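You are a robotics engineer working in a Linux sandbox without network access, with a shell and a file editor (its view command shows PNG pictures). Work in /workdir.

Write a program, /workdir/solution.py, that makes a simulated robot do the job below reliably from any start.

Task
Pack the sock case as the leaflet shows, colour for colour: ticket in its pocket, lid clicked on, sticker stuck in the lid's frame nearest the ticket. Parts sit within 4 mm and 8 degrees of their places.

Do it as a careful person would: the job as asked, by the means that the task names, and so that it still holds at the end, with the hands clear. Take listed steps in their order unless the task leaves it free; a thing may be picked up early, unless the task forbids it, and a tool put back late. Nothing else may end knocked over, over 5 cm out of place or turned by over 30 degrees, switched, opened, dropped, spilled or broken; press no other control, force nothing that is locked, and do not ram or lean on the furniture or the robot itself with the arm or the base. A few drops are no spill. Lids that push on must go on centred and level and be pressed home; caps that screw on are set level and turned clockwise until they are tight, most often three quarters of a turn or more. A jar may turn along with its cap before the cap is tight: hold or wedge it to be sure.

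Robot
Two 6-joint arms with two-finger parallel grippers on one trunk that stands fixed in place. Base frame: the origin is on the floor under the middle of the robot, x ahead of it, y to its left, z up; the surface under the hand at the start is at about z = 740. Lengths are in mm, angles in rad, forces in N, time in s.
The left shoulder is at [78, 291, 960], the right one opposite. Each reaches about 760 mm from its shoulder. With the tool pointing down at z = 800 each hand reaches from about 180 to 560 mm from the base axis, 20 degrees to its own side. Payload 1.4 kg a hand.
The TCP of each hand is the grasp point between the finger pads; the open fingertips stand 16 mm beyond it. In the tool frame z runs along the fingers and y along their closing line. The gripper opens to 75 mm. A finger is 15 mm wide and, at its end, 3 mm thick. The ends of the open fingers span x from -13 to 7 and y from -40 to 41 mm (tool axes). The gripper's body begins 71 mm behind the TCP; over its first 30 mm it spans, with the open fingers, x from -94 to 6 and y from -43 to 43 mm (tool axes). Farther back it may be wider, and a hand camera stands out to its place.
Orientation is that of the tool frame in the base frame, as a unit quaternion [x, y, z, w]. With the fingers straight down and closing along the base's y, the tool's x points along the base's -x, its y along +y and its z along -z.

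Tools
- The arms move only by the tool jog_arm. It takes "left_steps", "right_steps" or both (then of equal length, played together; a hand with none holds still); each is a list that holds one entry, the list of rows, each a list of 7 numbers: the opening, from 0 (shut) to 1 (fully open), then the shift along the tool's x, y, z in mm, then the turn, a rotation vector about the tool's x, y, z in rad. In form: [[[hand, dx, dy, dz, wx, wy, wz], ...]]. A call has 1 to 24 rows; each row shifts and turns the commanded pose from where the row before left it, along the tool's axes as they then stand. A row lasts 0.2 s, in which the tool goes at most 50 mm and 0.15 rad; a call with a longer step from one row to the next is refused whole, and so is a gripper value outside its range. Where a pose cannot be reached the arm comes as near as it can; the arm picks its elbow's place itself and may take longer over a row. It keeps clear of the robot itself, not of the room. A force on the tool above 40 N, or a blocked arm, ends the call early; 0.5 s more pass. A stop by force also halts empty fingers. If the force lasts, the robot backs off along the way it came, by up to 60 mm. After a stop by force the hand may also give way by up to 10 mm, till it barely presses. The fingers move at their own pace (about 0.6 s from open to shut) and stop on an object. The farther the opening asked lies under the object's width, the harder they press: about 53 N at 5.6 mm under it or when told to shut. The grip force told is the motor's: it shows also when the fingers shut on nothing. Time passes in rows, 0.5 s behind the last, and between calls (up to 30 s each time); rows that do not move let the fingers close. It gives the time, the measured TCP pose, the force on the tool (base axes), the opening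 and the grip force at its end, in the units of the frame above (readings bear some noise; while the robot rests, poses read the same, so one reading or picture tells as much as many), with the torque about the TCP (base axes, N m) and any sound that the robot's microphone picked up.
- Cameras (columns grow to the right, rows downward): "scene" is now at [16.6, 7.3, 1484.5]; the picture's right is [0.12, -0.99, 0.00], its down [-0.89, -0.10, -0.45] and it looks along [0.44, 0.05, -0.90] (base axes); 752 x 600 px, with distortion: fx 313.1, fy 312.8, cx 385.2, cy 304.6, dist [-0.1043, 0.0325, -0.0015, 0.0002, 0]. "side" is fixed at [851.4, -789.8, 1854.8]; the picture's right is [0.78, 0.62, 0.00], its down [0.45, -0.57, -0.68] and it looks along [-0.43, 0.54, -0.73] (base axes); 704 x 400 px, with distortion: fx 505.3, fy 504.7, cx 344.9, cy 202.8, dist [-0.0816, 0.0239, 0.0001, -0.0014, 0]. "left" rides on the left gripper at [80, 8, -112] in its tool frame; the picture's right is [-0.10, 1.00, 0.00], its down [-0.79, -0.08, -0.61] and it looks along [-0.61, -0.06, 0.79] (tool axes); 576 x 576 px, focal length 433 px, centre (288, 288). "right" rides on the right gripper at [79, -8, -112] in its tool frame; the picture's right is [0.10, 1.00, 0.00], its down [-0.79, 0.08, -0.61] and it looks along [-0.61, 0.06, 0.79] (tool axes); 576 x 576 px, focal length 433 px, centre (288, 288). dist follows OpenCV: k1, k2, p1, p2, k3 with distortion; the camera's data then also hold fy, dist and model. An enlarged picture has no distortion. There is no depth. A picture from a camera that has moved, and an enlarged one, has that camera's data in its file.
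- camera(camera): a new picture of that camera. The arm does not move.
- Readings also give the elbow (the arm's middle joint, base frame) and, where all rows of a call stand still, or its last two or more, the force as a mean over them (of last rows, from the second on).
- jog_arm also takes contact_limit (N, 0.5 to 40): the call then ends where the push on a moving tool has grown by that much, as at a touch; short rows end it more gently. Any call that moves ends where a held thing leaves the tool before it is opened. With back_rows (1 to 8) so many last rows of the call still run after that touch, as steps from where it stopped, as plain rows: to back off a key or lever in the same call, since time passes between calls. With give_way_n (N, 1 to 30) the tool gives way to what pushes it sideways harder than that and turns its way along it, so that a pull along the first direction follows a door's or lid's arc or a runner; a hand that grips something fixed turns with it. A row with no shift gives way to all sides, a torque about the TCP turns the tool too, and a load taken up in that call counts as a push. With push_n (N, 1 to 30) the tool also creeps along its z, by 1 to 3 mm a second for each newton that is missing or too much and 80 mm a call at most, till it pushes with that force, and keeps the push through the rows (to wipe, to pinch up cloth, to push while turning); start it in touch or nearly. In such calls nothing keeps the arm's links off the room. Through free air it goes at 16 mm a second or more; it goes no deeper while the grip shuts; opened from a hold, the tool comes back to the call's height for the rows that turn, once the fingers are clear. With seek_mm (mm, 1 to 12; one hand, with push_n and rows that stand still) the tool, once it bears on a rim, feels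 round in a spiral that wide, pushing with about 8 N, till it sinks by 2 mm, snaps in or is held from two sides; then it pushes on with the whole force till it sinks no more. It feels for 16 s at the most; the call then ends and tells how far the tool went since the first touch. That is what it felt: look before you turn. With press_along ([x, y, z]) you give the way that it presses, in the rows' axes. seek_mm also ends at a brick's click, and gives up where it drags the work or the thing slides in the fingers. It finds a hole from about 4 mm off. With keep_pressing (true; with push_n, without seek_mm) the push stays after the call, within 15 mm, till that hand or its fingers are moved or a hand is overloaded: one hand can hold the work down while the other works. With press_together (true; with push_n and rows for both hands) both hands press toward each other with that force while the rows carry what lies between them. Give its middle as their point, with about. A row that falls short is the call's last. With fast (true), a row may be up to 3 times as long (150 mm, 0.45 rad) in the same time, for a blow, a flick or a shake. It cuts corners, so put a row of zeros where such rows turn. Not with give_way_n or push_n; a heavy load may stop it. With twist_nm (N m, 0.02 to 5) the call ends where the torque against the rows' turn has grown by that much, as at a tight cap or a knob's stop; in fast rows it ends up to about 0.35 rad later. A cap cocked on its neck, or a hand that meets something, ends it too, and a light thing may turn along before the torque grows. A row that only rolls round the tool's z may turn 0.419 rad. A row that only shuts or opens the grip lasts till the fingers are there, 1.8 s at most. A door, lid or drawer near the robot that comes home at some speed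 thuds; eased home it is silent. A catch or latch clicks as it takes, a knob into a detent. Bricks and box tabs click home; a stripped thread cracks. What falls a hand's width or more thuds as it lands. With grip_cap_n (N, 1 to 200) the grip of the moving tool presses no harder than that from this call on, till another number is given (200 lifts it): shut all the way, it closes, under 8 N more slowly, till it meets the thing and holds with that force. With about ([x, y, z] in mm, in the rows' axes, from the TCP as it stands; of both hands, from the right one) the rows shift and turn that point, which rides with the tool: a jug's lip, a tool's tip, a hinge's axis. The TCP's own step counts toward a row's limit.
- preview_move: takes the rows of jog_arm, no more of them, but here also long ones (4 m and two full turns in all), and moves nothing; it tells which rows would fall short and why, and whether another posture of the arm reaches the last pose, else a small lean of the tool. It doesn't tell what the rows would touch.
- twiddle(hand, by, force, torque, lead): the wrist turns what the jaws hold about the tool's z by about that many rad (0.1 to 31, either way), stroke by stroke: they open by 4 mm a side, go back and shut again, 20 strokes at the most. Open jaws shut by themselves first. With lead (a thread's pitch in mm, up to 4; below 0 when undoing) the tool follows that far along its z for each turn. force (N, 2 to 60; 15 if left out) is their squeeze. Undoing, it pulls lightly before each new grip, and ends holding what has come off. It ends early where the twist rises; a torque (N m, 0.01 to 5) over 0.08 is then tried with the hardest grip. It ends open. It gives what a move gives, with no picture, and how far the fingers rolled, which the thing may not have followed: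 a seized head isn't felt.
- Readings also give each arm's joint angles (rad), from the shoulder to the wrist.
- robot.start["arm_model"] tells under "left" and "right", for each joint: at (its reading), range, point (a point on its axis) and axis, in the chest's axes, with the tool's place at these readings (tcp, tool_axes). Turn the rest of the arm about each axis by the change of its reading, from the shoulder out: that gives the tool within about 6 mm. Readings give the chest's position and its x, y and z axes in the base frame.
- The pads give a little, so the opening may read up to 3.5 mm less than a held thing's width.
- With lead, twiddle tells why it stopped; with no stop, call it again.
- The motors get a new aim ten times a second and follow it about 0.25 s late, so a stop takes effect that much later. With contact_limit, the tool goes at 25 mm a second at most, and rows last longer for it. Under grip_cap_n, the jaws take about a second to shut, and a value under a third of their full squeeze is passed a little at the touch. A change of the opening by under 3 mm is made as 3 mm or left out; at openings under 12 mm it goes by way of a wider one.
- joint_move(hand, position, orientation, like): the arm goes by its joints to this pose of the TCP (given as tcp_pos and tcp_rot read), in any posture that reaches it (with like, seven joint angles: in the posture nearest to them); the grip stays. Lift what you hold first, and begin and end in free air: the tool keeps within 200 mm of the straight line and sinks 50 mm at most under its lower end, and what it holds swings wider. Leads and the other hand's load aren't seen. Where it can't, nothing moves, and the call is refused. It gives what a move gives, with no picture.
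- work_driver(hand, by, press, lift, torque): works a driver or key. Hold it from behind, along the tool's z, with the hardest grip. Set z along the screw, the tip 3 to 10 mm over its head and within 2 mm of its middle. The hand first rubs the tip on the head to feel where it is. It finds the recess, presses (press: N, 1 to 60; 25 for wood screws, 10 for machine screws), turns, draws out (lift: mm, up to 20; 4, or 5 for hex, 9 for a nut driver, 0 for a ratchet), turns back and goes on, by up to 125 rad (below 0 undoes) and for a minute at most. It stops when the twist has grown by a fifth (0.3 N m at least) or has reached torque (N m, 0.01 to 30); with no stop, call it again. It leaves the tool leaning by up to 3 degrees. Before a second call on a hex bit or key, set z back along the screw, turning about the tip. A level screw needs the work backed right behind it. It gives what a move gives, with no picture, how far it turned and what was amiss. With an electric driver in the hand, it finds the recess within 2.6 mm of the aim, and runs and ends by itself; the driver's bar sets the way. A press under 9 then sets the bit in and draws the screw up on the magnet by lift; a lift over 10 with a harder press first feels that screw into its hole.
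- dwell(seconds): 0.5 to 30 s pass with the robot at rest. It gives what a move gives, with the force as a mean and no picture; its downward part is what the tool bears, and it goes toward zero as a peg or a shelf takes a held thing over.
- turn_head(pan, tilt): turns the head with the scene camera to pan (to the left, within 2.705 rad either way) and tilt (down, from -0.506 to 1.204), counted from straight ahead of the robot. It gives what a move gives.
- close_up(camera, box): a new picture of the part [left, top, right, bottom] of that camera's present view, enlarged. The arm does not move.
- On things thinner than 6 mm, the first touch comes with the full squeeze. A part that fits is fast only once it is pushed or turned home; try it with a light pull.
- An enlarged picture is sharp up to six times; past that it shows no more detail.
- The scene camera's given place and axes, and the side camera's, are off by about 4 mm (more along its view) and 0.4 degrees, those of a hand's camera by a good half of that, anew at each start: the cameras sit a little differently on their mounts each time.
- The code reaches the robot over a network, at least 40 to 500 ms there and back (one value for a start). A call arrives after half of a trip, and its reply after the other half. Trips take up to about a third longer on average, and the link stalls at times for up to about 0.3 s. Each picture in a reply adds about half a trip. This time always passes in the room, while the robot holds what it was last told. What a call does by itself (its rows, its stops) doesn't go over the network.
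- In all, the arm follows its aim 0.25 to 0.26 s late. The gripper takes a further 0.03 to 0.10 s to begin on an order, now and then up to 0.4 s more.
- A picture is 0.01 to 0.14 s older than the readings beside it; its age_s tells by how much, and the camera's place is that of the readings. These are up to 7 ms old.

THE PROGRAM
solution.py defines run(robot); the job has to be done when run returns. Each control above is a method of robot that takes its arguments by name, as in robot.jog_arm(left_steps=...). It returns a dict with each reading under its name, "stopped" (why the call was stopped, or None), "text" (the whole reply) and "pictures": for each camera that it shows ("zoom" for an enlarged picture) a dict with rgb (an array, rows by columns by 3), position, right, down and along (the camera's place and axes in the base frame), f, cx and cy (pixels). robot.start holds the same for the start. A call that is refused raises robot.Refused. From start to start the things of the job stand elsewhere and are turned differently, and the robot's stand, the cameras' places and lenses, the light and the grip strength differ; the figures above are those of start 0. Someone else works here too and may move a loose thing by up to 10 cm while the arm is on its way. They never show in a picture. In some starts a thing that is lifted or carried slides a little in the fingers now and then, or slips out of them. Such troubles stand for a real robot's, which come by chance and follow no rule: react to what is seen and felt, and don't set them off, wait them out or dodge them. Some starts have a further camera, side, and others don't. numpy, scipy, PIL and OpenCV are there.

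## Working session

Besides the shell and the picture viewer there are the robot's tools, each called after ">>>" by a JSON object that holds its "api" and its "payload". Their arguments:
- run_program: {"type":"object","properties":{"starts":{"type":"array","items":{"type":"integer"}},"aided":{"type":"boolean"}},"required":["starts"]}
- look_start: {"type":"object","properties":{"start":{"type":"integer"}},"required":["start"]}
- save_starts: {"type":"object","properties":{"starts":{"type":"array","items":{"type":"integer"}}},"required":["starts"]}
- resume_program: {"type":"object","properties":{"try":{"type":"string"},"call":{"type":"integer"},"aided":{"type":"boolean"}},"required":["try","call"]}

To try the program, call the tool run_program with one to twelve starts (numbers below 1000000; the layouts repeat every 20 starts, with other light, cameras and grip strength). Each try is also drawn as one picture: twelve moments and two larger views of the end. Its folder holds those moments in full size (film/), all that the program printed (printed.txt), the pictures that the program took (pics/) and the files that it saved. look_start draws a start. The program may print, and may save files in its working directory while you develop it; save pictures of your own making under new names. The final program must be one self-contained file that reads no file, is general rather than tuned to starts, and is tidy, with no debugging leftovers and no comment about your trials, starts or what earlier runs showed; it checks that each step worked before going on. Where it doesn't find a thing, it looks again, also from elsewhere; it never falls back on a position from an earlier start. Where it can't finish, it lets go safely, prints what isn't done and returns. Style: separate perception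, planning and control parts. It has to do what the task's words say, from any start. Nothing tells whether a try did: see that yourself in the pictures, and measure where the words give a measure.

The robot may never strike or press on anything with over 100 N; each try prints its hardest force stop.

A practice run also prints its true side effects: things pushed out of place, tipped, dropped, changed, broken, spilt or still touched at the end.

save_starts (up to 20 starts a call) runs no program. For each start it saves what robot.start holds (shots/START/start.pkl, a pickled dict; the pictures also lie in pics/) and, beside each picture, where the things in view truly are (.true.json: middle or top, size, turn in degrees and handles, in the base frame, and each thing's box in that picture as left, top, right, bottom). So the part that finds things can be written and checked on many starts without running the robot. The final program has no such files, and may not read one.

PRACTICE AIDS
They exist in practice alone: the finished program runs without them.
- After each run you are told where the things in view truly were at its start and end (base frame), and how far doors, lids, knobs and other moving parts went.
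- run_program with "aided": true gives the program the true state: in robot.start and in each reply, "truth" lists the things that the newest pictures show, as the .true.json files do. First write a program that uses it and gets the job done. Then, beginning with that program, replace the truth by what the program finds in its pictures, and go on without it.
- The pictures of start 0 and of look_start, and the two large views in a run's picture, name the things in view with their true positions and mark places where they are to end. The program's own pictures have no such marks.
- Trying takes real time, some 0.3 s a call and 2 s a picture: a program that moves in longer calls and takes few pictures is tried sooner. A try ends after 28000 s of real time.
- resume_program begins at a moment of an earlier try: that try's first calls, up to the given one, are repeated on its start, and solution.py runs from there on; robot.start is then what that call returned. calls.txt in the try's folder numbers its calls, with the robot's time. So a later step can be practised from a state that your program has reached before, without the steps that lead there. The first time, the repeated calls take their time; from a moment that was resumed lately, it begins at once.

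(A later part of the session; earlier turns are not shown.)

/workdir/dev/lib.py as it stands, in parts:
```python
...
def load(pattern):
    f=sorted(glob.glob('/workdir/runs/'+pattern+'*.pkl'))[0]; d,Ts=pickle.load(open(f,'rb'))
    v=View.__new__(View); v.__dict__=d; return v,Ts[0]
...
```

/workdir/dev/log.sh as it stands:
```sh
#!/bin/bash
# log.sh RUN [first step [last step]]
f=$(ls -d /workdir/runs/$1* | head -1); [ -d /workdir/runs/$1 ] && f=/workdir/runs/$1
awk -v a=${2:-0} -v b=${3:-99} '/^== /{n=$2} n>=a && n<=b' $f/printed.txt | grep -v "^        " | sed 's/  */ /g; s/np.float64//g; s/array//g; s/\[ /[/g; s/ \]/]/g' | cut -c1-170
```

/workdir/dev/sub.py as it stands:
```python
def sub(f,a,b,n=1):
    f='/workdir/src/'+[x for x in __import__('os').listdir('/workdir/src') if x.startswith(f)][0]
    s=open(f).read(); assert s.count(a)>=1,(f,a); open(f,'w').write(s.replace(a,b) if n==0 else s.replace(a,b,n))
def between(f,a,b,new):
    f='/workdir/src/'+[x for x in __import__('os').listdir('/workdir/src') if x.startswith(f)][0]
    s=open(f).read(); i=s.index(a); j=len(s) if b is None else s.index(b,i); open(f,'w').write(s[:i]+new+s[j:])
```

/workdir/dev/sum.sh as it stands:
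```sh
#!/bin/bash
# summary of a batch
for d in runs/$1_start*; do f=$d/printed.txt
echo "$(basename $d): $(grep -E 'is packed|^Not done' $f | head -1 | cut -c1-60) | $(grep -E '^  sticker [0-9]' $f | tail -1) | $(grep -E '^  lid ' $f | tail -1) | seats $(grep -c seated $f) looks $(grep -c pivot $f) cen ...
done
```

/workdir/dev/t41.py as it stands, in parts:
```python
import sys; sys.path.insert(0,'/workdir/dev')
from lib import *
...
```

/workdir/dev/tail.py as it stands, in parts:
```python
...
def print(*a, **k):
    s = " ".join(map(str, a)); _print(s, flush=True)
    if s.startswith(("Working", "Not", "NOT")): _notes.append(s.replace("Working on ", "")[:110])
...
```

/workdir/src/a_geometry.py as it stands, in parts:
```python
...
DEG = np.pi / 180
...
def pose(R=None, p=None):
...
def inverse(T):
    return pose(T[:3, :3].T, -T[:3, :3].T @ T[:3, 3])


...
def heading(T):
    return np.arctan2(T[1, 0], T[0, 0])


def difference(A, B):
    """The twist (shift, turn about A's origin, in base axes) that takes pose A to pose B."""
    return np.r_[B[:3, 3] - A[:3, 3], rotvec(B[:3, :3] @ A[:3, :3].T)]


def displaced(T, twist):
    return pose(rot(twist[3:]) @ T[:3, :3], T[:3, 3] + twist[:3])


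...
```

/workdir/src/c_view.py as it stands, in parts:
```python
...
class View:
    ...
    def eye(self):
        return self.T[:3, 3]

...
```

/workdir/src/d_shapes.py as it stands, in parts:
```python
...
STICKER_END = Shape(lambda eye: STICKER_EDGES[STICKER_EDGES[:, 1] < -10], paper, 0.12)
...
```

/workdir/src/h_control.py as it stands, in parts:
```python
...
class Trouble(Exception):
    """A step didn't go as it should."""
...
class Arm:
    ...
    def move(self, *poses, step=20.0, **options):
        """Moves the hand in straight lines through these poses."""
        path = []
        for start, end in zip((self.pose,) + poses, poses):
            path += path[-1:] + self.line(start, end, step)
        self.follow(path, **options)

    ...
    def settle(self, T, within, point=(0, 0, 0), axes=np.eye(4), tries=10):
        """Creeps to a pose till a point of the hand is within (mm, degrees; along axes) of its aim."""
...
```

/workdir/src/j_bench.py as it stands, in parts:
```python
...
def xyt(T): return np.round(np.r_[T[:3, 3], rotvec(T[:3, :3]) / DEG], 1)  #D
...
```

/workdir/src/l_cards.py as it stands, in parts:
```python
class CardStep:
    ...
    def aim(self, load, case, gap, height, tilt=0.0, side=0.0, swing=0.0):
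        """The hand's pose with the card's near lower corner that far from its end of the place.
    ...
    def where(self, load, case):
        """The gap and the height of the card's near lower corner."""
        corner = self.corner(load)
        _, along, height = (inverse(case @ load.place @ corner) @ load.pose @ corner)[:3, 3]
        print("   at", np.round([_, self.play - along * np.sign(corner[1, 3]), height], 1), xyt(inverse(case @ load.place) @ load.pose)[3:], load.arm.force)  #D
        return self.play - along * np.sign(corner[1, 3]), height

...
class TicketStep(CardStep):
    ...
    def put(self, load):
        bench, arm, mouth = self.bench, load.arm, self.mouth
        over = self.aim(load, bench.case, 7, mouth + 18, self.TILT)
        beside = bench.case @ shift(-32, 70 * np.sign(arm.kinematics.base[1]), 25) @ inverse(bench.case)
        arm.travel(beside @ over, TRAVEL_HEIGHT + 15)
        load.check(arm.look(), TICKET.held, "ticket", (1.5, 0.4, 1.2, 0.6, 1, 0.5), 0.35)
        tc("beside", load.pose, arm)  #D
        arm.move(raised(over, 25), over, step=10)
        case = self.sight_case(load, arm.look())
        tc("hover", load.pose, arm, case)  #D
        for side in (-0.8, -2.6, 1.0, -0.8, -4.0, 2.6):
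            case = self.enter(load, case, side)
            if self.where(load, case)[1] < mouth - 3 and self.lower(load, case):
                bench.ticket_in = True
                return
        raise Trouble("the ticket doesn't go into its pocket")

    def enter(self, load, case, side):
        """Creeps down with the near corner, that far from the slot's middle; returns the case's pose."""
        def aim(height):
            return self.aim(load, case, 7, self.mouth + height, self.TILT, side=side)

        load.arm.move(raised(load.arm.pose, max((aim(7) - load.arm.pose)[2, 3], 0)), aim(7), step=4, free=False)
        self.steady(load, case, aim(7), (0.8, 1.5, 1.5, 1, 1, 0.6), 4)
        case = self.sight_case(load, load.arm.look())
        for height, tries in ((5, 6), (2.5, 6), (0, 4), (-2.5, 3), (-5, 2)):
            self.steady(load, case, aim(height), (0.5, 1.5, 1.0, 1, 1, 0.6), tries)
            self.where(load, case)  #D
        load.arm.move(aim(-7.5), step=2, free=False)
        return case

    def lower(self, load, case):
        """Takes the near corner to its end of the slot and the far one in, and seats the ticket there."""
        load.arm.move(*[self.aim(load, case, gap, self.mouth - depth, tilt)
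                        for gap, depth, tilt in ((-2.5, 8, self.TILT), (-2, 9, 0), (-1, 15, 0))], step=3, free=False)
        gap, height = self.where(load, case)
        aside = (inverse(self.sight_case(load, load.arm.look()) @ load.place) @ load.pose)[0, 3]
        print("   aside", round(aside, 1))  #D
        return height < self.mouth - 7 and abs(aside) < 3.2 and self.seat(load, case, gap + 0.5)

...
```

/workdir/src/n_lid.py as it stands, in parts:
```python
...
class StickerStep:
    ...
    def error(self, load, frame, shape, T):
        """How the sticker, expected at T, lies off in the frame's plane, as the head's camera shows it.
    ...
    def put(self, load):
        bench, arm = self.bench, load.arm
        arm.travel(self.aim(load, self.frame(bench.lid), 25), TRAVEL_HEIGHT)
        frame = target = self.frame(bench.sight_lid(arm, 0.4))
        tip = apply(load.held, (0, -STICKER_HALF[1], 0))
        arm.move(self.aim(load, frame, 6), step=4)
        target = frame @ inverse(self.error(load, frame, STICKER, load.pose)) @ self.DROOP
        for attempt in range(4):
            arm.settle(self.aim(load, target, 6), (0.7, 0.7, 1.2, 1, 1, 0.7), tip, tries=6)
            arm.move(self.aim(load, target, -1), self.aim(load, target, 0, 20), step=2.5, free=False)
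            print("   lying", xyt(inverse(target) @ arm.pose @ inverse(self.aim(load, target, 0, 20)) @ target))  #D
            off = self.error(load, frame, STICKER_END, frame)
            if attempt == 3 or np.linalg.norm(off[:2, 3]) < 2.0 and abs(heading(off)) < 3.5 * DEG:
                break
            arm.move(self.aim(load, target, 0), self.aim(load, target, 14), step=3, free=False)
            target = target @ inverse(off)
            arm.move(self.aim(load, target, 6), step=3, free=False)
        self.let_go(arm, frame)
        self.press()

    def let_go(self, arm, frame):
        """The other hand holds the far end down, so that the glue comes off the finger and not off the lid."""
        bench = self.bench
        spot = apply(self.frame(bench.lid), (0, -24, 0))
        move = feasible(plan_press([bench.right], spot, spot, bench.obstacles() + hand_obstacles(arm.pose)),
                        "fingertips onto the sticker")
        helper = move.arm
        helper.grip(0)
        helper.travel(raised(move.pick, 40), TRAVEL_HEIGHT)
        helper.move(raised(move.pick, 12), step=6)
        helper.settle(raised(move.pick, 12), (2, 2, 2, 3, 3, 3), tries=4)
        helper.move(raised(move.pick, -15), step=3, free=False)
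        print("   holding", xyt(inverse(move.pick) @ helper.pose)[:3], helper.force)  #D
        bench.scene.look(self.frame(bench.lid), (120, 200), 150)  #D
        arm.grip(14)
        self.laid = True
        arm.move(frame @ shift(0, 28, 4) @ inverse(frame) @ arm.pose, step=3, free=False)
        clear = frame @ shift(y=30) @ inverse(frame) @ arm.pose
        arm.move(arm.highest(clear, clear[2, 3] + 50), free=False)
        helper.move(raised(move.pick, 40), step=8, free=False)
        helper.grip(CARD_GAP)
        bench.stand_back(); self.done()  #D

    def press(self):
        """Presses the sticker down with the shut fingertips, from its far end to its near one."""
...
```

```bash
cd /workdir; dev/sum.sh 043; dev/log.sh 043_start113 21 21 | cut -c1-150 | head -70; ls runs/043_start113 | grep -E "st(uck|held|icker)" | grep png | tr '\n' ' '
```

```text
043_start101: The case is packed. |   sticker 1.0 [-2.3  1.   0.   0.   0.   0.5] |   lid [ 1.6  0.2 40.2  0.   0.   0.1] | seats 6 looks 11 centrings 28 lays 2
043_start103: The case is packed. |   sticker 1.0 [-2.3 -0.8  0.   0.   0.   0.2] |   lid [ 1.6 -0.2 40.2  0.   0.  -0.3] | seats 8 looks 12 centrings 27 lays 1
043_start109: The case is packed. |   sticker 1.0 [ 0.5  0.4  0.   0.   0.  -0.5] |   lid [ 1.8 -0.2 40.2  0.   0.   0. ] | seats 6 looks 10 centrings 30 lays 1
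043_start111: The case is packed. |   sticker 1.0 [-0.6  0.6  0.   0.   0.  -0.2] |   lid [ 1.3  0.3 40.2  0.   0.   0. ] | seats 6 looks 10 centrings 30 lays 2
043_start113: Not done: the sticker stuck in its frame |   sticker 1.0 [4.  1.4 0.  0.  0.  0.4] |   lid [ 1.5  0.1 40.2  0.   0.   0.4] | seats 8 looks 12 centrings 57 lays 4
043_start116: The case is packed. |   sticker 1.0 [ 1. -0.  0.  0.  0. -0.] |   lid [ 1.5 -0.2 40.2  0.   0.  -0.2] | seats 6 looks 10 centrings 28 lays 2
043_start117: The case is packed. |   sticker 1.0 [-1.3  1.2  0.   0.   0.  -0.3] |   lid [ 1.5  0.4 40.2  0.   0.   0.2] | seats 6 looks 16 centrings 29 lays 1
043_start119: The case is packed. |   sticker 1.0 [-1.5 -0.6  0.   0.   0.  -1.1] |   lid [ 1.4 -0.2 40.2  0.   0.  -0.1] | seats 6 looks 10 centrings 28 lays 1
== 21 the sticker stuck in its frame 1937.1
 find lid [528.4 65.2 789.2 0. 0. -7.4] 0.98
 find sticker's block [377.7 61.4 749. 0. 0. 0.2] 0.78
 sticker [-17.4 37.8 50.5 0. 0. -0.1]
 sight sticker 1.0 86 [-2.2 0.1 2.3 -0.1 -0.1 0.1]
 settle 2 [0.1 -0. -0.5 0. -0.2 0.4]
 gap 0.4 [0.6 -0.4 1. 0. 0.2 -0.1]
 sight lid 0.71 77 [-2. -1.6 1. -0.5 0.3 0.]
 sticker off 0.66 49 [0. 0.9 0. -0. 0. -2.4] [2.4 -3.9 25.7 30.1 -1.2 0.4]
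 settle 6 [2.5 0.7 1.9 -0. -1.3 0.1]
 lying [-1.7 -2.4 1.6 -0.1 0.5 -0.]
 sticker off 0.7 26 [-1.8 -2. 0. 0. -0. 0.2] [0. 0. 0. 0. 0. 0.]
 settle 4 [-0.1 0. 0.5 0.2 0.1 0.1]
 lying [1.3 -0.8 1. 0.1 -0.5 0.3]
 sticker off 0.7 26 [3.1 1.6 0. 0. -0. 0.6] [0. 0. 0. 0. 0. 0.]
 settle 6 [-5.5 2.1 -5.9 0. 1.5 0.2]
 lying [-5.1 -1.1 -2.2 -0.1 0.9 -0.2]
 sticker off 0.78 29 [-6.3 -1.1 0. -0. 0. -0.8] [0. 0. 0. 0. 0. 0.]
 settle 6 [-0.4 0.2 0. 0.3 0.6 -0.4]
 lying [-0.5 -0.3 -0.2 0. 0.4 0.2]
 sticker off 0.73 27 [4.8 1.5 0. 0. -0. 0.5] [0. 0. 0. 0. 0. 0.]
 plan fingertips onto the sticker right 1.0 pitch 25
 settle 4 [0.6 0.9 3.7 0.5 -0.4 -0.]
 holding [2.2 1.1 -1.2] [2.2 1.4 11.7]
 find lid [528.8 66.5 789.2 0. 0. -7.4] 0.92
 sticker 1.0 [4. 1.4 0. 0. 0. 0.4]
 plan fingertips onto the sticker left 1.0 pitch 15
 sight lid 0.61 102 [0.2 -0.9 3.7 -0.1 -0.3 0.1]
 pressed [4.1 0.5 2.5] [3.4 -1.5 12.5]
 pressed [4.6 -2. 2.9] [2.8 -1. 13.4]
 pressed [13.1 -4.6 0.3] [1.5 -2.7 12.8]
 pressed [3.3 -0.6 2.3] [1.1 -2.1 13.7]
 pressed [11.9 -3.4 1.] [2.1 -1.9 13.1]
 pressed [3.3 -0.2 3.1] [1.7 -2.6 13.]
 pressed [12.6 -5.6 0.8] [0.6 -2.9 13.9]
 pressed [5.8 -1.3 2.6] [1.2 -2.8 12.9]
 pressed [10.8 -3.2 1.6] [1.5 -1.9 13.8]
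 find lid [529.3 66.4 789.2 0. 0. -7.4] 0.92
 sticker 1.0 [4. 1.4 0. 0. 0. 0.5]
 find lid [529.3 66.4 789.2 0. 0. -7.4] 0.92
 sticker 1.0 [4. 1.4 0. 0. 0. 0.4]
 find lid [529.3 66.4 789.2 0. 0. -7.4] 0.92
 sticker 1.0 [4. 1.4 0. 0. 0. 0.4]
 find lid [529.3 66.4 789.2 0. 0. -7.4] 0.92
 sticker 1.0 [4. 1.4 0. 0. 0. 0.4]
 find lid [529.3 66.4 789.2 0. 0. -7.4] 0.92
 sticker 1.0 [4. 1.4 0. 0. 0. 0.4]
 find lid [529.3 66.4 789.2 0. 0. -7.4] 0.92
 sticker 1.0 [4. 1.4 0. 0. 0. 0.4]
 find lid [529.3 66.4 789.2 0. 0. -7.4] 0.92
 sticker 1.0 [4. 1.4 0. 0. 0. 0.4]
 find lid [529.3 66.4 789.2 0. 0. -7.4] 0.92
 sticker 1.0 [4. 1.4 0. 0. 0. 0.4]
 find lid [529.3 66.4 789.2 0. 0. -7.4] 0.92
 sticker 1.0 [4. 1.4 0. 0. 0. 0.4]
 find lid [529.3 66.4 789.2 0. 0. -7.4] 0.92
 sticker 1.0 [4. 1.4 0. 0. 0. 0.4]
Not done: the sticker stuck in its frame
a white roll in its cell: the fingers don't get round the white roll
Not done: the sticker stuck in its frame
d004_sticker's block.png d208_sticker's block.png d209_sticker.png d211_stheld.png d212_stheld.png d213_stheld.png d214_stheld.png d215_stheld.png d217_stuck.png d220_stuck.png d222_stuck.png d224_stuck.png d226_stuck.png d228_stuck.png d230_stuck.png d232_stuck.png d234_stuck.png d236_stuck.png d238_stuck.png 
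```

```bash
cd /workdir; awk '/^== 21/{p=1} p' runs/043_start113/printed.txt | sed -n 9,45p | sed 's/  */ /g' | cut -c1-140; for r in runs/04[03]_* runs/03[89]_*; do echo "$(basename $r): $(awk '/^== 21/{p=1} p' $r/printed.txt | grep -E "^   lying|sticker off|^  sticker [0-9]" | sed -E 's/^   lying \[ *([^ ]+) +([^ ]+).*/L(\1 \2)/; s/^   sticker off [^ ]+ [^ ]+ \[ *([^ ]+) +([^ ]+).*/o(\1 \2)/; s/^  sticker [^ ]+ \[ *([^ ]+) +([^ ]+).*/S(\1 \2)/' | head -11 | tr '\n' ' ')"; done
```

```text
 sticker off 0.66 49 [ 0. 0.9 0. -0. 0. -2.4] [ 2.4 -3.9 25.7 30.1 -1.2 0.4]
 [-4.1 1.5 -2.2 0.1 1.3 0.3] [ 6. 34. -3. 3. 20. 10.] [0.3 0.7 2.2]
 [-0.1 -0.8 0.4 -0.1 -0.4 0.1] [ 5. 24. 11. 9. 18. 5.] [-0.7 -1.4 1.4]
 [-0. 0.8 1.1 -0.1 -0.1 0.2] [-4. 26. -1. -1. 20. 11.] [1. 0.1 2.4]
 [ 3.5 -1.6 1.3 -0.2 -1. 0.2] [ 4. -29. 5. 5. 21. 2.] [ 7. -0.5 -2.5]
 [ 1.1 -1.3 -0.3 -0.1 -0.4 0.2] [ -8. -24. -15. -21. 23. -14.] [-1.5 0.9 -1.5]
 [-2.2 -0.3 -1. 0.2 0.1 0.2] [ -9. 17. -1. -22. 20. -16.] [-8.3 -0.7 0.9]
 [ 2.5 0.7 1.9 -0. -1.3 0.1] [-6. 23. 1. 13. 20. -4.] [1.5 0.2 1.9]
 settle 6 [ 2.5 0.7 1.9 -0. -1.3 0.1]
 lying [-1.7 -2.4 1.6 -0.1 0.5 -0. ]
 sticker off 0.7 26 [-1.8 -2. 0. 0. -0. 0.2] [0. 0. 0. 0. 0. 0.]
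 settle 4 [-0.1 0. 0.5 0.2 0.1 0.1]
 lying [ 1.3 -0.8 1. 0.1 -0.5 0.3]
 sticker off 0.7 26 [ 3.1 1.6 0. 0. -0. 0.6] [0. 0. 0. 0. 0. 0.]
 [ 0.3 -0.4 -3. -0.1 -0. -0.1] [ -4. 32. -16. 9. 17. 11.] [-4.4 0.3 1.1]
 [-1.4 -0.4 -1.1 -0.1 0.6 -0.1] [ -5. 29. -18. -4. -15. 10.] [-3.1 0.7 0.8]
 [ 4.1 0.6 2. -0.3 -0.4 0.1] [ -3. 29. -9. 17. -11. 9.] [1. 0.9 1.7]
 [-0.8 0.5 -1. -0.2 0.6 0. ] [ 9. -26. -15. -12. 17. 6.] [ 0.1 -0.8 -2.1]
 [-0.6 -1.5 1.7 -0.3 0. -0.2] [ 5. 21. 7. 12. 20. 6.] [-0.7 -1.2 1.9]
 [ 1.9 -1.6 0.6 -0.3 -0.7 -0.2] [ -8. -31. 4. 1. 20. 5.] [ 1.7 0.6 -1.8]
 [-5.5 2.1 -5.9 0. 1.5 0.2] [ -3. -23. 12. -21. 20. 9.] [-2.7 1. -1.3]
 settle 6 [-5.5 2.1 -5.9 0. 1.5 0.2]
 lying [-5.1 -1.1 -2.2 -0.1 0.9 -0.2]
 sticker off 0.78 29 [-6.3 -1.1 0. -0. 0. -0.8] [0. 0. 0. 0. 0. 0.]
 [ 4.1 -1.9 1.8 0.1 -0.5 -0. ] [ 3. 30. -21. -16. -13. -14.] [-9.7 -1.4 0.7]
 [ 0.1 -0.6 2.6 0.3 0.6 -0. ] [-5. 17. -3. -6. -6. -6.] [4.5 0.7 1.1]
 [-0.8 -0.2 -3. 0.5 1.1 -0.1] [ -6. -20. -6. 19. 19. -8.] [ 8.9 1.6 -0.8]
 [ 3.7 0.8 -0.5 0.3 -0.2 -0.2] [ -5. 36. -21. 15. -12. -0.] [0.5 0.9 2.3]
 [ 1.7 0.4 0.5 0.4 0.3 -0.3] [ 7. 36. -26. -2. -14. -3.] [-6.3 -0.5 2.1]
 [ 0.8 0.4 0.8 0.3 0.4 -0.4] [ 7. 31. -28. -0. -13. -1.] [-9.2 -1.3 0.8]
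 [-0.4 0.2 0. 0.3 0.6 -0.4] [ 7. 27. -23. -2. -13. -5.] [-9.7 -0.6 0.9]
 settle 6 [-0.4 0.2 0. 0.3 0.6 -0.4]
 lying [-0.5 -0.3 -0.2 0. 0.4 0.2]
 sticker off 0.73 27 [ 4.8 1.5 0. 0. -0. 0.5] [0. 0. 0. 0. 0. 0.]
 plan fingertips onto the sticker right 1.0 pitch 25
 settle 4 [ 0.6 0.9 3.7 0.5 -0.4 -0. ]
 holding [ 2.2 1.1 -1.2] [ 2.2 1.4 11.7]
040_start118: 
040_start138: o(2.9 0.7) L(-1.2 1.2) o(-2.2 0.8) L(-2.4 0.6) o(-1. -0.1) S(-1.8 0.2) S(-1.8 0.2) 
040_start60: o(0.8 0.2) L(1.5 -1.7) o(1.6 -1.5) L(1.2 -1.7) o(-0.1 -4.4) L(2.3 -1.2) o(5.4 -2.7) L(0.5 -0.5) o(-1.7 -0.) S(-2.3 0.8) S(-2.4 0.8) 
040_start65: 
040_start67: o(1.7 0.6) L(-1.9 0.6) o(-2.6 0.3) L(-0.8 0.5) o(2.1 -0.1) L(1.4 0.4) o(1. -0.2) S(0.6 0.3) S(0.6 0.3) 
040_start68: o(-2.5 -1.5) L(0.7 -2.) o(1.2 -3.6) L(2.1 -0.5) o(1.8 1.5) L(1. -1.6) o(-1.3 -1.2) S(-1.9 -0.9) S(-1.9 -0.9) 
040_start81: 
040_start98: o(2.1 -0.) L(0.6 0.1) o(-0.4 0.2) S(-1. 0.8) 
043_start101: o(1.4 0.3) L(2.5 -0.8) o(2. -0.2) L(1.1 0.1) o(-1.7 0.5) S(-2.2 1.) S(-2.3 1.) 
043_start103: o(0.4 0.9) L(-1.2 -0.6) o(-1.6 -1.2) S(-2.2 -0.8) S(-2.3 -0.8) 
043_start109: o(-2.5 -3.4) L(0.1 -1.5) o(1. -0.2) S(0.5 0.4) S(0.5 0.4) 
043_start111: o(1.8 3.4) L(-1.3 0.) o(-2.6 -0.) L(-1.3 0.7) o(0. 0.5) S(-0.6 0.6) S(-0.6 0.6) 
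043_start113: o(0. 0.9) L(-1.7 -2.4) o(-1.8 -2.) L(1.3 -0.8) o(3.1 1.6) L(-5.1 -1.1) o(-6.3 -1.1) L(-0.5 -0.3) o(4.8 1.5) S(4. 1.4) S(4. 1.4) 
043_start116: o(-0.7 -0.7) L(-2.1 0.4) o(-2.8 -0.3) L(-0.5 -0.4) o(1.6 -0.5) S(1. -0.) S(1. -0.) 
043_start117: o(-1.4 1.1) L(-0.1 0.2) o(-0.8 0.5) S(-1.3 1.2) S(-1.3 1.2) 
043_start119: o(-0.4 -0.7) L(-1.5 -1.) o(-1.4 -1.3) S(-1.5 -0.6) S(-1.5 -0.6) 
038_start62: o(0.6 0.4) L(-1.9 1.2) o(-2.7 0.2) L(-1.9 0.2) o(0.5 -1.) S(0. -0.4) S(0. -0.4) 
038_start63: o(1.6 2.) L(-1. -0.5) o(-1.7 -0.6) S(-2.4 -0.1) S(-2.4 -0.1) 
038_start64: o(1. -1.4) L(0.5 0.6) o(0.2 1.1) S(-0.3 1.6) S(-0.3 1.6) 
038_start69: o(-0.6 -1.1) L(0.8 -0.9) o(0.3 -1.9) S(-0.3 -1.5) S(-0.3 -1.5) 
038_start76: o(-1.9 -0.5) L(0.3 -0.9) o(-0.2 -1.4) S(-0.9 -1.1) S(-0.9 -1.1) 
038_start79: o(0.5 0.3) L(0.6 -0.2) o(0.3 -0.7) S(-0.5 0.1) S(-0.5 0.1) 
038_start95: o(1.8 5.1) L(-0.8 -0.9) o(-2.6 -1.1) L(0.9 -0.1) o(1. 1.) S(0.4 2.) S(0.4 2.) 
038_start97: o(0.7 0.3) L(-0.6 -0.7) o(-1.2 -0.4) S(-1.9 0.3) S(-1.9 0.3) 
039_start60: o(-1.2 -0.6) L(-0.1 -0.2) o(-0.5 -0.5) S(-1.1 -0.) S(-1.1 -0.) 
039_start65: o(0.8 1.5) L(-0.4 0.2) o(-0.4 -0.7) S(-1.1 -0.2) S(-1.1 -0.2) 
039_start66: o(-3.5 -3.) L(0.7 -0.8) o(0.9 -1.9) L(-1. 0.3) o(-1.3 1.2) S(-2.1 1.3) S(-2.1 1.4) 
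039_start67: o(3.3 1.6) L(-0.3 -0.) o(-1. -0.7) S(-1.7 -0.2) S(-1.7 -0.2) 
039_start68: o(0.5 4.7) L(-1.3 0.5) o(-2.8 -0.1) L(-0.8 1.4) o(-0. 1.) S(-0.6 1.7) S(-0.6 1.6) 
039_start70: o(1. 4.1) L(-0.2 0.6) o(-2.7 1.1) L(-1.9 0.5) o(-1.3 -0.) S(-1.8 0.3) S(-1.8 0.3) 
039_start81: o(0.6 -7.3) o(1. -6.9) o(-2.5 -1.3) L(1.2 -0.6) o(1.1 -1.1) S(0.3 -1.1) S(0.3 -1.1) 
039_start98: 
```

```bash
cd /workdir; cat src/m_rolls.py; dev/log.sh 043_start109 19 19 | grep -E "^ at |aside|seated [0-9]|Working|held|sight case" | sed -E 's/^ at \[([^]]*)\].*/(\1)/' | tr '\n' ' ' | sed 's/ sight case/\n sight/g' | cut -c1-220
```

```text
def take_roll(bench, rolls, targets):
    """Takes that of some standing rolls which goes best to a target; returns the load and its sense."""
    move, roll = max(((plan_roll(bench.arms, roll.T[:3, 3], targets, bench.obstacles(roll)), roll)
                      for roll in rolls), key=lambda choice: choice[0].score)
    what = f"{roll.colour} roll"
    arm, grasp = feasible(move, what).arm, inverse(roll.T) @ move.pick
    arm.grip(ROLL_GAPS[0])
    arm.travel(raised(move.pick, 50), TRAVEL_HEIGHT)
    seen = bench.sight_roll(arm, arm.look(), roll)
    aim = pose(p=(seen - roll.T)[:3, 3]) @ move.pick
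    hand = close_on(arm, aim, aim, ROLL_WIDTHS, what, ROLL_GRIP, (2, 1.5, 2, 1.2, 1.2, 5))
    held = inverse(hand) @ pose(roll.T[:3, :3], seen[:3, 3])
    held[1, 3] = 0
    bench.loose.remove(roll)
    bench.vacated.append(roll.T[:2, 3])
    return Load(arm, held, inverse(bench.case) @ move.place @ inverse(grasp), ROLL_WIDTHS), roll.sense


class RollsStep:
    """The rolls go into their cells row by row; those that get nudged are centred again."""

    name = "the rolls in the middle of their cells"

    def __init__(self, bench, cells):
        self.bench, self.drift = bench, np.zeros(3)
        self.cells = [CellStep(bench, colour, cell, self.drift) for colour, cell in cells]
        self.open = list(self.cells)

    def take(self):
        bench = self.bench
        bench.find_rolls()
        while self.open:
            keep(bench, self, 18 - len(self.open))  #D
            cell = min(self.open, key=lambda cell: (-cell.cell[0, 3], not cell.ready()))
            print("==", 18 - len(self.open), cell.name, max(a.time for a in bench.arms))  #D
            self.open.remove(cell)
            if not cell.ready():
                bench.find_rolls(cell.colour)
            if cell.ready() or perform(bench, RightingStep(bench, cell.colour)):
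                perform(bench, cell)

    def done(self):
        print("== 18 recheck")  #D
        self.open = [cell for cell in self.cells if not cell.done()]
        return not self.open


class CellStep:
    """A roll of one colour goes into the middle of its cell; drift is how far rolls tend to land off."""

    def __init__(self, bench, colour, cell, drift):
        self.bench, self.colour, self.cell, self.drift = bench, colour, cell, drift
        self.what, self.name = f"{colour} roll", f"a {colour} roll in its cell"
        self.released = self.off = None
        self.sense, self.fresh, self.tolerance = 1, False, 2.3

    def ready(self):
        return bool(self.released or self.bench.standing(self.colour))

    def take(self):
        if self.released and self.off is None and self.done():
            return None
        return self.centre() if self.released else self.fetch()

    def fetch(self):
        bench = self.bench
        bench.find_case()
        bench.find_rolls(self.colour)
        if not self.ready():
            raise Trouble(f"no standing {self.what} is found")
        load, self.sense = take_roll(bench, bench.standing(self.colour),
                                     [apply(bench.case, self.cell[:3, 3] - self.drift)])
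        return load

    def put(self, load):
        bench, arm = self.bench, load.arm
        arm.travel(load.hand(raised(bench.case @ load.place, 76)), TRAVEL_HEIGHT)
        view = arm.look()
        load.check(view, roll_shape(view, load.pose, self.sense), self.what, (2.5, 0.5, 2.5, 0.5, 1, 2),
                   0.25 * bench.strictness)
        case = bench.sight_case(arm, view, [roll_outline(load.pose)])
        seat = load.hand(case @ load.place)
        arm.move(raised(seat, 49), step=8)
        arm.settle(raised(seat, 49), (1.2, 1.2, 2, 1.5, 1.5, 8), load.held[:3, 3])
        arm.move(raised(seat, 10), step=8, free=False)
        if (arm.pose - seat)[2, 3] > 25:
            raise Trouble(f"the {self.what} doesn't go into its cell")
        bench.packed.append(self.cell)
        self.fresh = True
        self.set_down(arm, load.held[:3, 3], seat)

    def set_down(self, arm, middle, seat, *way):
        """Lets the roll go just over its seat; middle is its point in the hand."""
        try:
            if way:
                arm.move(*way, step=2, free=False)
            arm.settle(raised(seat, 3.5), (0.8, 0.8, 1.5, 1.5, 1.5, 8), middle, tries=6)
        finally:
            self.released = arm, middle, inverse(self.bench.case) @ raised(arm.pose, (seat - arm.pose)[2, 3])
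            arm.grip(ROLL_GAPS[1])
        arm.move(raised(arm.pose, 35), step=10, free=False)

    def centre(self):
        """Takes the roll again much as it was let go, and shifts it by what it lies off."""
        (arm, middle, hand), case = self.released, self.bench.case
        off, self.off = self.off, None
        arm.grip(ROLL_GAPS[1])
        arm.travel(raised(case @ hand, 35), TRAVEL_HEIGHT)
        grasp = raised(case @ hand, 5)
        close_on(arm, grasp, grasp, ROLL_WIDTHS, self.what, ROLL_GRIP, (1, 1, 2, 1.2, 1.2, 3))
        seat = pose(p=-case[:3, :3] @ off) @ arm.pose
        self.set_down(arm, middle, seat, raised(seat, 5))
        self.released = arm, middle, shift(z=-5) @ self.released[2]

    def views(self):
        """Pictures of the case, each with the case's pose in it: the head's, then the hands'."""
        bench = self.bench
        bench.find_case()
        yield bench.shown, bench.case
        for arm, view in bench.hand_views(apply(bench.case @ self.cell, Z * ROLL_HALF), 260.0):
            mask = view.mask.copy()
            case, view.mask = bench.sight_case(arm, view, least=0.4), mask
            yield view, case

    def done(self):
        """Looks at the cell; notes by how much its roll lies off, or that it is empty."""
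        if self.released is None:
            return False
        for view, case in self.views():
            top = case @ self.cell @ shift(z=GROOVE_TOP)
            tops = find_spirals(view, top, (8, 8), self.sense)
            print("  cell", [(round(float(a), 2), xyt(inverse(top) @ T)[:2], roll_colour(view, T) if view.white is not None else "") for a, T in tops], self.drift)  #D
            if tops:
                break
        else:
            self.bench.packed = [cell for cell in self.bench.packed if cell is not self.cell]
            self.released = None
            return False
        off = (inverse(top) @ tops[0][1])[:3, 3]
        self.drift += 0.25 * off * self.fresh
        self.fresh = False
        if np.linalg.norm(off) > self.tolerance:
            self.off = off
            self.tolerance = min(self.tolerance + 0.2, 3.3)
            return False
        self.tolerance = max(self.tolerance, 2.9)
        return True


class RightingStep:
    """A roll that lies on its side is stood up on the mat; one that is in the way is set aside first."""

    def __init__(self, bench, colour):
        self.bench, self.colour = bench, colour
        self.what, self.name = f"lying {colour} roll", f"a {colour} roll stood up"
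        self.laid = None

    def take(self):
        bench = self.bench
        if self.done():
            return None
        source = bench.find_lying_roll(self.colour, self.laid)
        spots = bench.free_spots()
        if not len(spots):
            raise Trouble(f"there is no room for the {self.what}")
        arm = min(bench.arms, key=lambda arm: np.linalg.norm(arm.kinematics.base - source[:3, 3])
                  + np.linalg.norm(arm.kinematics.base[:2] - spots[0]))
        move, target = plan_righting(arm, source, spots, bench.obstacles())
        behind = source[:3, 3] + 120 * arm.inward(source)
        in_way = [roll for roll in bench.loose if np.linalg.norm(roll.T[:3, 3] - behind) < 100]
        if move.merit < 0 and in_way:
            spot = max(spots, key=lambda spot: np.linalg.norm(spot - behind[:2]))
            return take_roll(bench, in_way, [(*spot, MAT + ROLL_HALF)])[0]
        feasible(move, self.what)
        arm.grip(arm.FULL_GAP)
        aim = pose(p=(self.sight(arm, move.pick, source) - source)[:3, 3]) @ move.pick
        deep = arm.farthest(aim, 12 if move.merit < 0.3 else 0)
        print("   deeper", (deep - aim)[:3, 3])  #D
        hand = close_on(arm, deep, deep, ROLL_WIDTHS, self.what, ROLL_GRIP, (2.5, 2.5, 2.5, 2.5, 2.5, 2.5))
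        held = inverse(hand) @ aim @ inverse(move.place) @ target
        held[1, 3] = 0
        return Load(arm, held, inverse(bench.case) @ target, ROLL_WIDTHS)

    def sight(self, arm, pick, source):
        """Brings the hand over its grasp and returns where its camera, there or higher up, shows the roll."""
        over = raised(pick, 48)
        higher = plan_view(arm, source[:3, 3], heading(pick) + np.pi, 220, self.bench.obstacles())
        for T in (over, higher)[:1 + (higher is not None)]:
            arm.travel(T, TRAVEL_HEIGHT)
            view = arm.look()
            fit, seen = refine_lying(view, source, 18)
            print("   sight", fit, xyt(inverse(source) @ seen)); dump("lying", view)  #D
            if fit > 0.6:
                break
        else:
            if self.bench.strictness == 1:
                raise Trouble(f"the {arm.side} hand's camera doesn't show the {self.what} where it should be")
            seen = source
        if T is not over:
            arm.travel(over, TRAVEL_HEIGHT)
        return seen

    def put(self, load):
        arm, hand = load.arm, load.hand(self.bench.case @ load.place)
        arm.travel(raised(hand, 40), TRAVEL_HEIGHT + 20)
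        arm.move(raised(hand, -3), step=4, free=False)
        print("   down", xyt(inverse(self.bench.case @ load.place) @ load.pose), arm.force)  #D
        arm.look()  #D
        arm.relax()
        arm.grip(arm.FULL_GAP)
        self.laid = load.pose
        arm.move(raised(arm.pose, 48), step=8, free=False)

    def done(self):
        self.bench.find_rolls()
        return bool(self.bench.standing(self.colour))


 held 1.0 56 [0.3 1.2 0. -0.6 -0.1 0.] | 1.0 58 [0.3 1.1 0.5 -1. -0.1 -0.1] 
 sight 0.57 23 [0.2 -0.2 0.2 0. 0. 0.2] 
 sight 0.74 26 [1. -0.9 -0. -0.1 0. 0.4] (-0.9 6.7 31.) (-1. 7. 28.2) (-0.9 6.8 27.3) (-1.1 7. 26.9) (-1.1 7. 26.7) (-1. 5.2 14.1) (1.7 1.2 25.4) 
 sight 0.89 17 [1.5 0.2 0.5 0. 0.1 -0.3]  aside -0.1 
 sight 0.7 21 [0.1 -1.4 0.7 0.1 -0.1 -0.2] (-3.3 6.5 30.2) (-2.2 6.6 27.8) (-2.2 6.8 27.3) (-2.3 7. 26.8) (-2.5 6.9 26.2) (-2.6 6.8 25.8) 
 sight 0.77 24 [0.8 -0.5 0.8 0.1 -0.1 0.] (0.7 8.7 30.9) (2.3 7.6 27.4) (2.6 8. 27.1) (2.1 8.3 26.6) (2. 8.3 26.4) (1.7 7.9 25.4) 
 sight 0.62 23 [-0.7 -0.7 0.1 0. 0. -0.1] (-3.3 5.4 30.) (-1.1 6.6 28.1) (-1. 6.7 27.6) (-0.5 6.9 27.) (0.4 6. 26.8) (-0.6 5.7 26.) 
 sight 0.64 23 [-0.6 -0.5 0.3 0. 0. 0.] (-3.4 7.1 29.) (-3.5 6.9 27.4) (-2.7 7.3 27.1) (-3.4 7. 26.4) (-3.4 6.9 26.2) (-3.4 7. 26.1) 
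 sight 0.79 27 [1.5 -2. 0.1 -0.1 -0. 0.4] (2.8 6.7 29.1) (3.5 7.6 27.4) (3.8 7.8 27.) (3.7 7.9 26.6) (3.7 7.8 26.5) (3.3 7. 25.3) Working on the ticket in its place: the ticket doesn't go into its pocket  held 1.0 53 [0.
 sight 0.6 27 [0. -0.2 -0.2 -0.1 0.1 0.3] 
 sight 0.72 26 [0.4 0.7 0.3 0. 0. 0.4] (-1. 6.7 30.8) (-1.2 6.6 27.8) (-0.9 6.7 27.1) (-1.2 6.9 26.6) (-1. 6.8 26.1) (-1.1 6.7 26.) 
 sight 0.68 25 [-0.3 -0.3 0.6 0.1 -0. -0.2] (-4.3 6.9 29.8) (0.4 6.2 27.4) (-0.9 7.7 26.4) (-1.1 7.6 26.2) (-1.4 7.3 25.7) (-1.5 7. 24.9) 
 sight 0.66 23 [0.3 -1.4 0.4 -0. -0. 0.3] (1.1 7.6 30.4) (0.9 6.8 26.4) (1.2 7.8 28.5) (-0.2 9.5 19.6) (2.6 7.8 20.6) (0.2 6.1 16.6) (-1. 0.3 11.5) 
 sight 0.75 15 [-0.2 -0.2 -0. -0. 0.1 -0.1]  aside -1.4 (0.4 1.2 4.8)  seated 0.98 [-0. -1.2 0. 0.4 -0.3 0.4] 1.8 [45] 
```

```bash
cd /workdir; dev/log.sh 043_start113 6 18 | grep -E "^ cell|Working|^==|plan|rolls" | cut -c1-130 | head -130
```

```text
== 6 the rolls in the middle of their cells 677.7
 rolls [('tea', 339, 437), ('yel', 443, 284), ('blu', 535, 347), ('tea', 520, 260), ('whi', 524, 428), ('red', 431, 527), ('blu', 
== 6 a teal roll in its cell 677.7
 rolls [('tea', 339, 437), ('yel', 443, 284), ('tea', 520, 260), ('blu', 535, 347), ('bla', 609, 265), ('whi', 524, 428), ('blu', 
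 plan teal roll left 1.0 pitch 30
 cell [(0.7, ([-0.2, 0.1]), 'teal')] [0. 0. 0.]
== 7 a white roll in its cell 736.5
 rolls [('yel', 443, 284), ('blu', 535, 347), ('tea', 520, 260), ('blu', 433, 414), ('bla', 609, 265), ('whi', 524, 428), ('red', 
 plan white roll left 0.86 pitch 45
 cell [(0.76, ([-1.6, -3.3]), 'white')] [-0.06 0.03 0.]
 cell [(0.73, ([-2.4, 0.3]), 'white')] [-0.46 -0.8 0.]
== 8 a white roll in its cell 833.0
 rolls [('yel', 443, 284), ('blu', 535, 347), ('tea', 520, 260), ('blu', 433, 414), ('red', 431, 527), ('bla', 609, 265), ('red', 
 plan white roll left 0.73 pitch 45
 cell [(0.73, ([2.9, 2.5]), 'white')] [-0.46 -0.8 0.]
 cell [(0.72, ([1.8, -0.7]), 'white')] [0.26 -0.18 0.]
== 9 a teal roll in its cell 948.9
 rolls [('yel', 443, 284), ('blu', 535, 347), ('tea', 520, 260), ('blu', 433, 414), ('bla', 609, 265), ('red', 431, 527), ('red', 
 plan teal roll left 0.14 pitch 35
 cell [(0.74, ([0. , -0.4]), 'teal')] [0.26 -0.18 0.]
== 10 a red roll in its cell 1004.1
 rolls [('yel', 443, 284), ('blu', 535, 347), ('bla', 609, 265), ('blu', 433, 414), ('red', 431, 527), ('red', 337, 322), ('yel', 
 plan red roll left 1.0 pitch 20
 cell [(0.75, ([-0.6, 2.3]), 'red')] [0.27 -0.27 0.]
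 cell [(0.76, ([-0.7, -1.1]), 'red')] [0.13 0.31 0.]
== 11 a yellow roll in its cell 1101.0
 rolls [('yel', 443, 284), ('blu', 535, 347), ('blu', 433, 414), ('bla', 609, 265), ('red', 337, 322), ('yel', 622, 431), ('bla', 
 plan yellow roll left 0.95 pitch 30
 cell [(0.69, ([-2.5, -2.5]), 'yellow')] [0.13 0.31 0.]
 cell [(0.72, ([-0.9, -1.3]), 'yellow')] [-0.49 -0.31 0.]
== 12 a red roll in its cell 1201.5
 rolls [('blu', 535, 347), ('blu', 433, 414), ('bla', 609, 265), ('red', 337, 322), ('yel', 622, 431), ('bla', 358, 186)]
 plan red roll left 1.0 pitch 40
Working on a red roll in its cell: the left hand's camera doesn't show the red roll where it should be
 rolls [('blu', 535, 347), ('blu', 433, 414), ('bla', 609, 265), ('red', 336, 383), ('yel', 622, 431), ('bla', 358, 186)]
 plan red roll left 1.0 pitch 40
 cell [(0.72, ([0.5, 1.9]), 'red')] [-0.49 -0.31 0.]
== 13 a yellow roll in its cell 1282.5
 rolls [('blu', 535, 347), ('blu', 433, 414), ('bla', 609, 265), ('yel', 622, 431), ('bla', 358, 186)]
 plan yellow roll left 0.61 pitch 30
 cell [(0.72, ([2.4, 1.]), 'yellow')] [-0.37 0.16 0.]
 cell [(0.71, ([-0.6, -0.3]), 'yellow')] [0.23 0.4 0.]
== 14 a black roll in its cell 1385.2
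 rolls [('blu', 535, 347), ('blu', 433, 414), ('bla', 609, 265), ('bla', 358, 186)]
 plan black roll left 1.0 pitch 5
 cell [(0.7, ([0.7, 2.1]), 'black')] [0.23 0.4 0.]
== 15 a black roll in its cell 1433.6
 rolls [('blu', 535, 347), ('blu', 433, 414), ('bla', 609, 265)]
 plan black roll left 1.0 pitch 30
 cell [(0.76, ([0. , 0.1]), 'black')] [0.4 0.92 0.]
== 16 a blue roll in its cell 1493.0
 rolls [('blu', 535, 347), ('blu', 433, 414)]
 plan blue roll left 0.69 pitch 10
 cell [(0.69, ([1.1, -0.6]), 'blue')] [0.4 0.94 0.]
== 17 a blue roll in its cell 1554.8
 rolls [('blu', 535, 347)]
 plan blue roll left 0.79 pitch 25
 cell [(0.79, ([0.9, -0.7]), 'blue')] [0.66 0.79 0.]
== 18 recheck
 cell [(0.68, ([-0.3, 0.1]), 'teal')] [0.9 0.61 0.]
 cell [(0.72, ([-2.4, 0.3]), 'white')] [0.9 0.61 0.]
 cell [(0.71, ([3.2, 0.7]), 'white')] [0.9 0.61 0.]
 cell [(0.74, ([0. , -0.4]), 'teal')] [0.9 0.61 0.]
 cell [(0.76, ([-0.7, -1.1]), 'red')] [0.9 0.61 0.]
 cell [(0.71, ([-1. , -1.4]), 'yellow')] [0.9 0.61 0.]
 cell [(0.73, ([0.4, 1.8]), 'red')] [0.9 0.61 0.]
 cell [(0.71, ([-0.7, -0.3]), 'yellow')] [0.9 0.61 0.]
 cell [(0.7, ([0.7, 2.2]), 'black')] [0.9 0.61 0.]
 cell [(0.77, ([-0., -0.]), 'black')] [0.9 0.61 0.]
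 cell [(0.7, ([1. , -0.6]), 'blue')] [0.9 0.61 0.]
 cell [(0.79, ([0.9, -0.7]), 'blue')] [0.9 0.61 0.]
 rolls []
== 17 a white roll in its cell 1615.7
 cell [(0.72, ([-2.8, -1.5]), 'white')] [0.9 0.61 0.]
Working on a white roll in its cell: the fingers don't get round the white roll
 cell [(0.73, ([-2.9, -1.5]), 'white')] [0.9 0.61 0.]
 cell [(0.73, ([-2.8, -1.5]), 'white')] [0.9 0.61 0.]
== 18 recheck
 cell [(0.68, ([-0.3, 0.1]), 'teal')] [0.9 0.61 0.]
 cell [(0.72, ([-2.4, 0.3]), 'white')] [0.9 0.61 0.]
 cell [(0.73, ([-2.9, -1.5]), 'white')] [0.9 0.61 0.]
 cell [(0.73, ([-0. , -0.4]), 'teal')] [0.9 0.61 0.]
 cell [(0.75, ([-0.7, -1.1]), 'red')] [0.9 0.61 0.]
 cell [(0.71, ([-1. , -1.3]), 'yellow')] [0.9 0.61 0.]
 cell [(0.74, ([3.7, 0.8]), 'red')] [0.9 0.61 0.]
 cell [(0.71, ([-0.7, -0.3]), 'yellow')] [0.9 0.61 0.]
 cell [(0.71, ([0.7, 2.1]), 'black')] [0.9 0.61 0.]
 cell [(0.76, ([-0. , -0.1]), 'black')] [0.9 0.61 0.]
 cell [(0.71, ([1. , -0.7]), 'blue')] [0.9 0.61 0.]
 cell [(0.8, ([0.9, -0.7]), 'blue')] [0.9 0.61 0.]
 rolls []
== 17 a red roll in its cell 1707.3
 cell [(0.72, ([0.2, -0.2]), 'red')] [0.9 0.61 0.]
== 18 recheck
 cell [(0.68, ([-0.3, 0.1]), 'teal')] [0.9 0.61 0.]
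 cell [(0.72, ([-2.4, 0.3]), 'white')] [0.9 0.61 0.]
 cell [(0.73, ([-2.9, -1.5]), 'white')] [0.9 0.61 0.]
 cell [(0.73, ([-0.1, -0.4]), 'teal')] [0.9 0.61 0.]
 cell [(0.75, ([-0.7, -1.1]), 'red')] [0.9 0.61 0.]
 cell [(0.71, ([-1. , -1.3]), 'yellow')] [0.9 0.61 0.]
 cell [(0.72, ([0.2, -0.2]), 'red')] [0.9 0.61 0.]
 cell [(0.71, ([-0.7, -0.3]), 'yellow')] [0.9 0.61 0.]
 cell [(0.71, ([0.7, 2.2]), 'black')] [0.9 0.61 0.]
 cell [(0.78, ([-0., -0.]), 'black')] [0.9 0.61 0.]
 cell [(0.71, ([1. , -0.7]), 'blue')] [0.9 0.61 0.]
 cell [(0.8, ([0.9, -0.7]), 'blue')] [0.9 0.61 0.]
```

```bash
cd /workdir; cat > /tmp/e.py <<'EOF'
import sys; sys.path.insert(0,'/workdir/dev')
from sub import *
between('n_', '''        for attempt in range(4):
            arm.settle(self.aim(load, target, 6)''', '''    def let_go(self''', '''        for tolerance in np.linspace(1.7, 3.3, 12):
            arm.settle(self.aim(load, target, 6), (0.7, 0.7, 1.2, 1, 1, 0.7), tip, tries=6)
            arm.move(self.aim(load, target, -1), self.aim(load, target, 0, 20), step=2.5, free=False)
            stray = flat(inverse(target) @ arm.pose @ inverse(self.aim(load, target, 0, 20)) @ target)
            print("   lying", xyt(stray))  #D
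            off = self.error(load, frame, STICKER_END, frame)
            if np.linalg.norm(off[:2, 3]) < tolerance and abs(heading(off)) < 2 * tolerance * DEG:
                self.let_go(arm, frame)
                return self.press()
            arm.move(self.aim(load, target, 0), self.aim(load, target, 14), step=3, free=False)
            target = target @ inverse(off) @ displaced(np.eye(4), 0.6 * difference(np.eye(4), stray))
            arm.move(self.aim(load, target, 6), step=3, free=False)
        raise Trouble("the sticker doesn't come to lie in its frame")

''')
sub('l_', '''        def aim(height):
            return self.aim(load, case, 7, self.mouth + height, self.TILT, side=side)
''', '''        def aim(height, aside=0.0):
            return self.aim(load, case, 7, self.mouth + height, self.TILT, side=side + aside)
''')
sub('l_', '''        load.arm.move(aim(-7.5), step=2, free=False)
        return case
''', '''        for start, end in ((0, 0), (0, 3.5), (3.5, -3.5)):
            load.arm.move(aim(-7.5, start), aim(-7.5, end), step=1.2, free=False)
            if self.where(load, case)[1] < self.mouth - 3:
                break
        return case
''')
sub('l_', '''"""Creeps down with the near corner, that far from the slot's middle; returns the case's pose."""''',
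 '''"""Creeps down with the near corner, that far beside the slot, and feels for it; returns the case's pose."""''')
sub('l_', "for side in (-0.8, -2.6, 1.0, -0.8, -4.0, 2.6):", "for side in (-0.6, -1.8, 0.6, -0.6, -2.6, 1.6):")
sub('l_', "((-2.5, 8, self.TILT), (-2, 9, 0), (-1, 15, 0))", "((-3.5, 8, self.TILT), (-3, 9, 0), (-1.5, 15, 0))")
EOF
python3 /tmp/e.py; cat src/a_geometry.py; grep -n "def flat\|def level" src/*
```

```text
"""Packs the sock case as its leaflet shows: dividers, rolls, ticket, lid and sticker.

Lengths are in mm and poses are 4 x 4 matrices in the base frame. The file has four parts:
geometry, perception, planning and control; the steps of the job come last.
"""
import itertools

import cv2
import numpy as np
from scipy import ndimage
from scipy.optimize import least_squares
from scipy.signal import fftconvolve
from scipy.spatial.transform import Rotation

# =============================================================================================
# Geometry
# =============================================================================================

X, Y, Z = np.eye(3)
DEG = np.pi / 180


def rot(vector):
    return Rotation.from_rotvec(np.asarray(vector, float)).as_matrix()


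def rotvec(R):
    return Rotation.from_matrix(R).as_rotvec()


def unit(v):
    return v / np.linalg.norm(v)


def skew(v):
    return np.array([[0, -v[2], v[1]], [v[2], 0, -v[0]], [-v[1], v[0], 0]])


def pose(R=None, p=None):
    T = np.eye(4)
    if R is not None:
        T[:3, :3] = R
    if p is not None:
        T[:3, 3] = p
    return T


def shift(x=0.0, y=0.0, z=0.0):
    return pose(p=(x, y, z))


def turn(vector):
    return pose(rot(vector))


def level(x, y, z, yaw=0.0):
    return pose(rot(Z * yaw), (x, y, z))


def inverse(T):
    return pose(T[:3, :3].T, -T[:3, :3].T @ T[:3, 3])


def apply(T, points):
    return np.asarray(points, float) @ T[:3, :3].T + T[:3, 3]


def heading(T):
    return np.arctan2(T[1, 0], T[0, 0])


def difference(A, B):
    """The twist (shift, turn about A's origin, in base axes) that takes pose A to pose B."""
    return np.r_[B[:3, 3] - A[:3, 3], rotvec(B[:3, :3] @ A[:3, :3].T)]


def displaced(T, twist):
    return pose(rot(twist[3:]) @ T[:3, :3], T[:3, 3] + twist[:3])


def carry(offset):
    """Matrix that restates a twist about a point as a twist about that point plus offset."""
    M = np.eye(6)
    M[:3, 3:] = -skew(offset)
    return M


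def orthonormal(R):
    u, _, v = np.linalg.svd(R)
    return u @ v


def lattice(xs, ys, zs):
    return np.array(list(itertools.product(xs, ys, zs)), float)


def tool(yaw=0.0, pitch=0.0, roll=0.0):
    """Fingers down, pointing away from the camera's side by pitch; yaw 0 has the camera at -x."""
    return turn(Z * yaw) @ pose(np.diag([-1.0, 1.0, -1.0])) @ turn(-Y * pitch) @ turn(X * roll)


src/a_geometry.py:56:def level(x, y, z, yaw=0.0):
```

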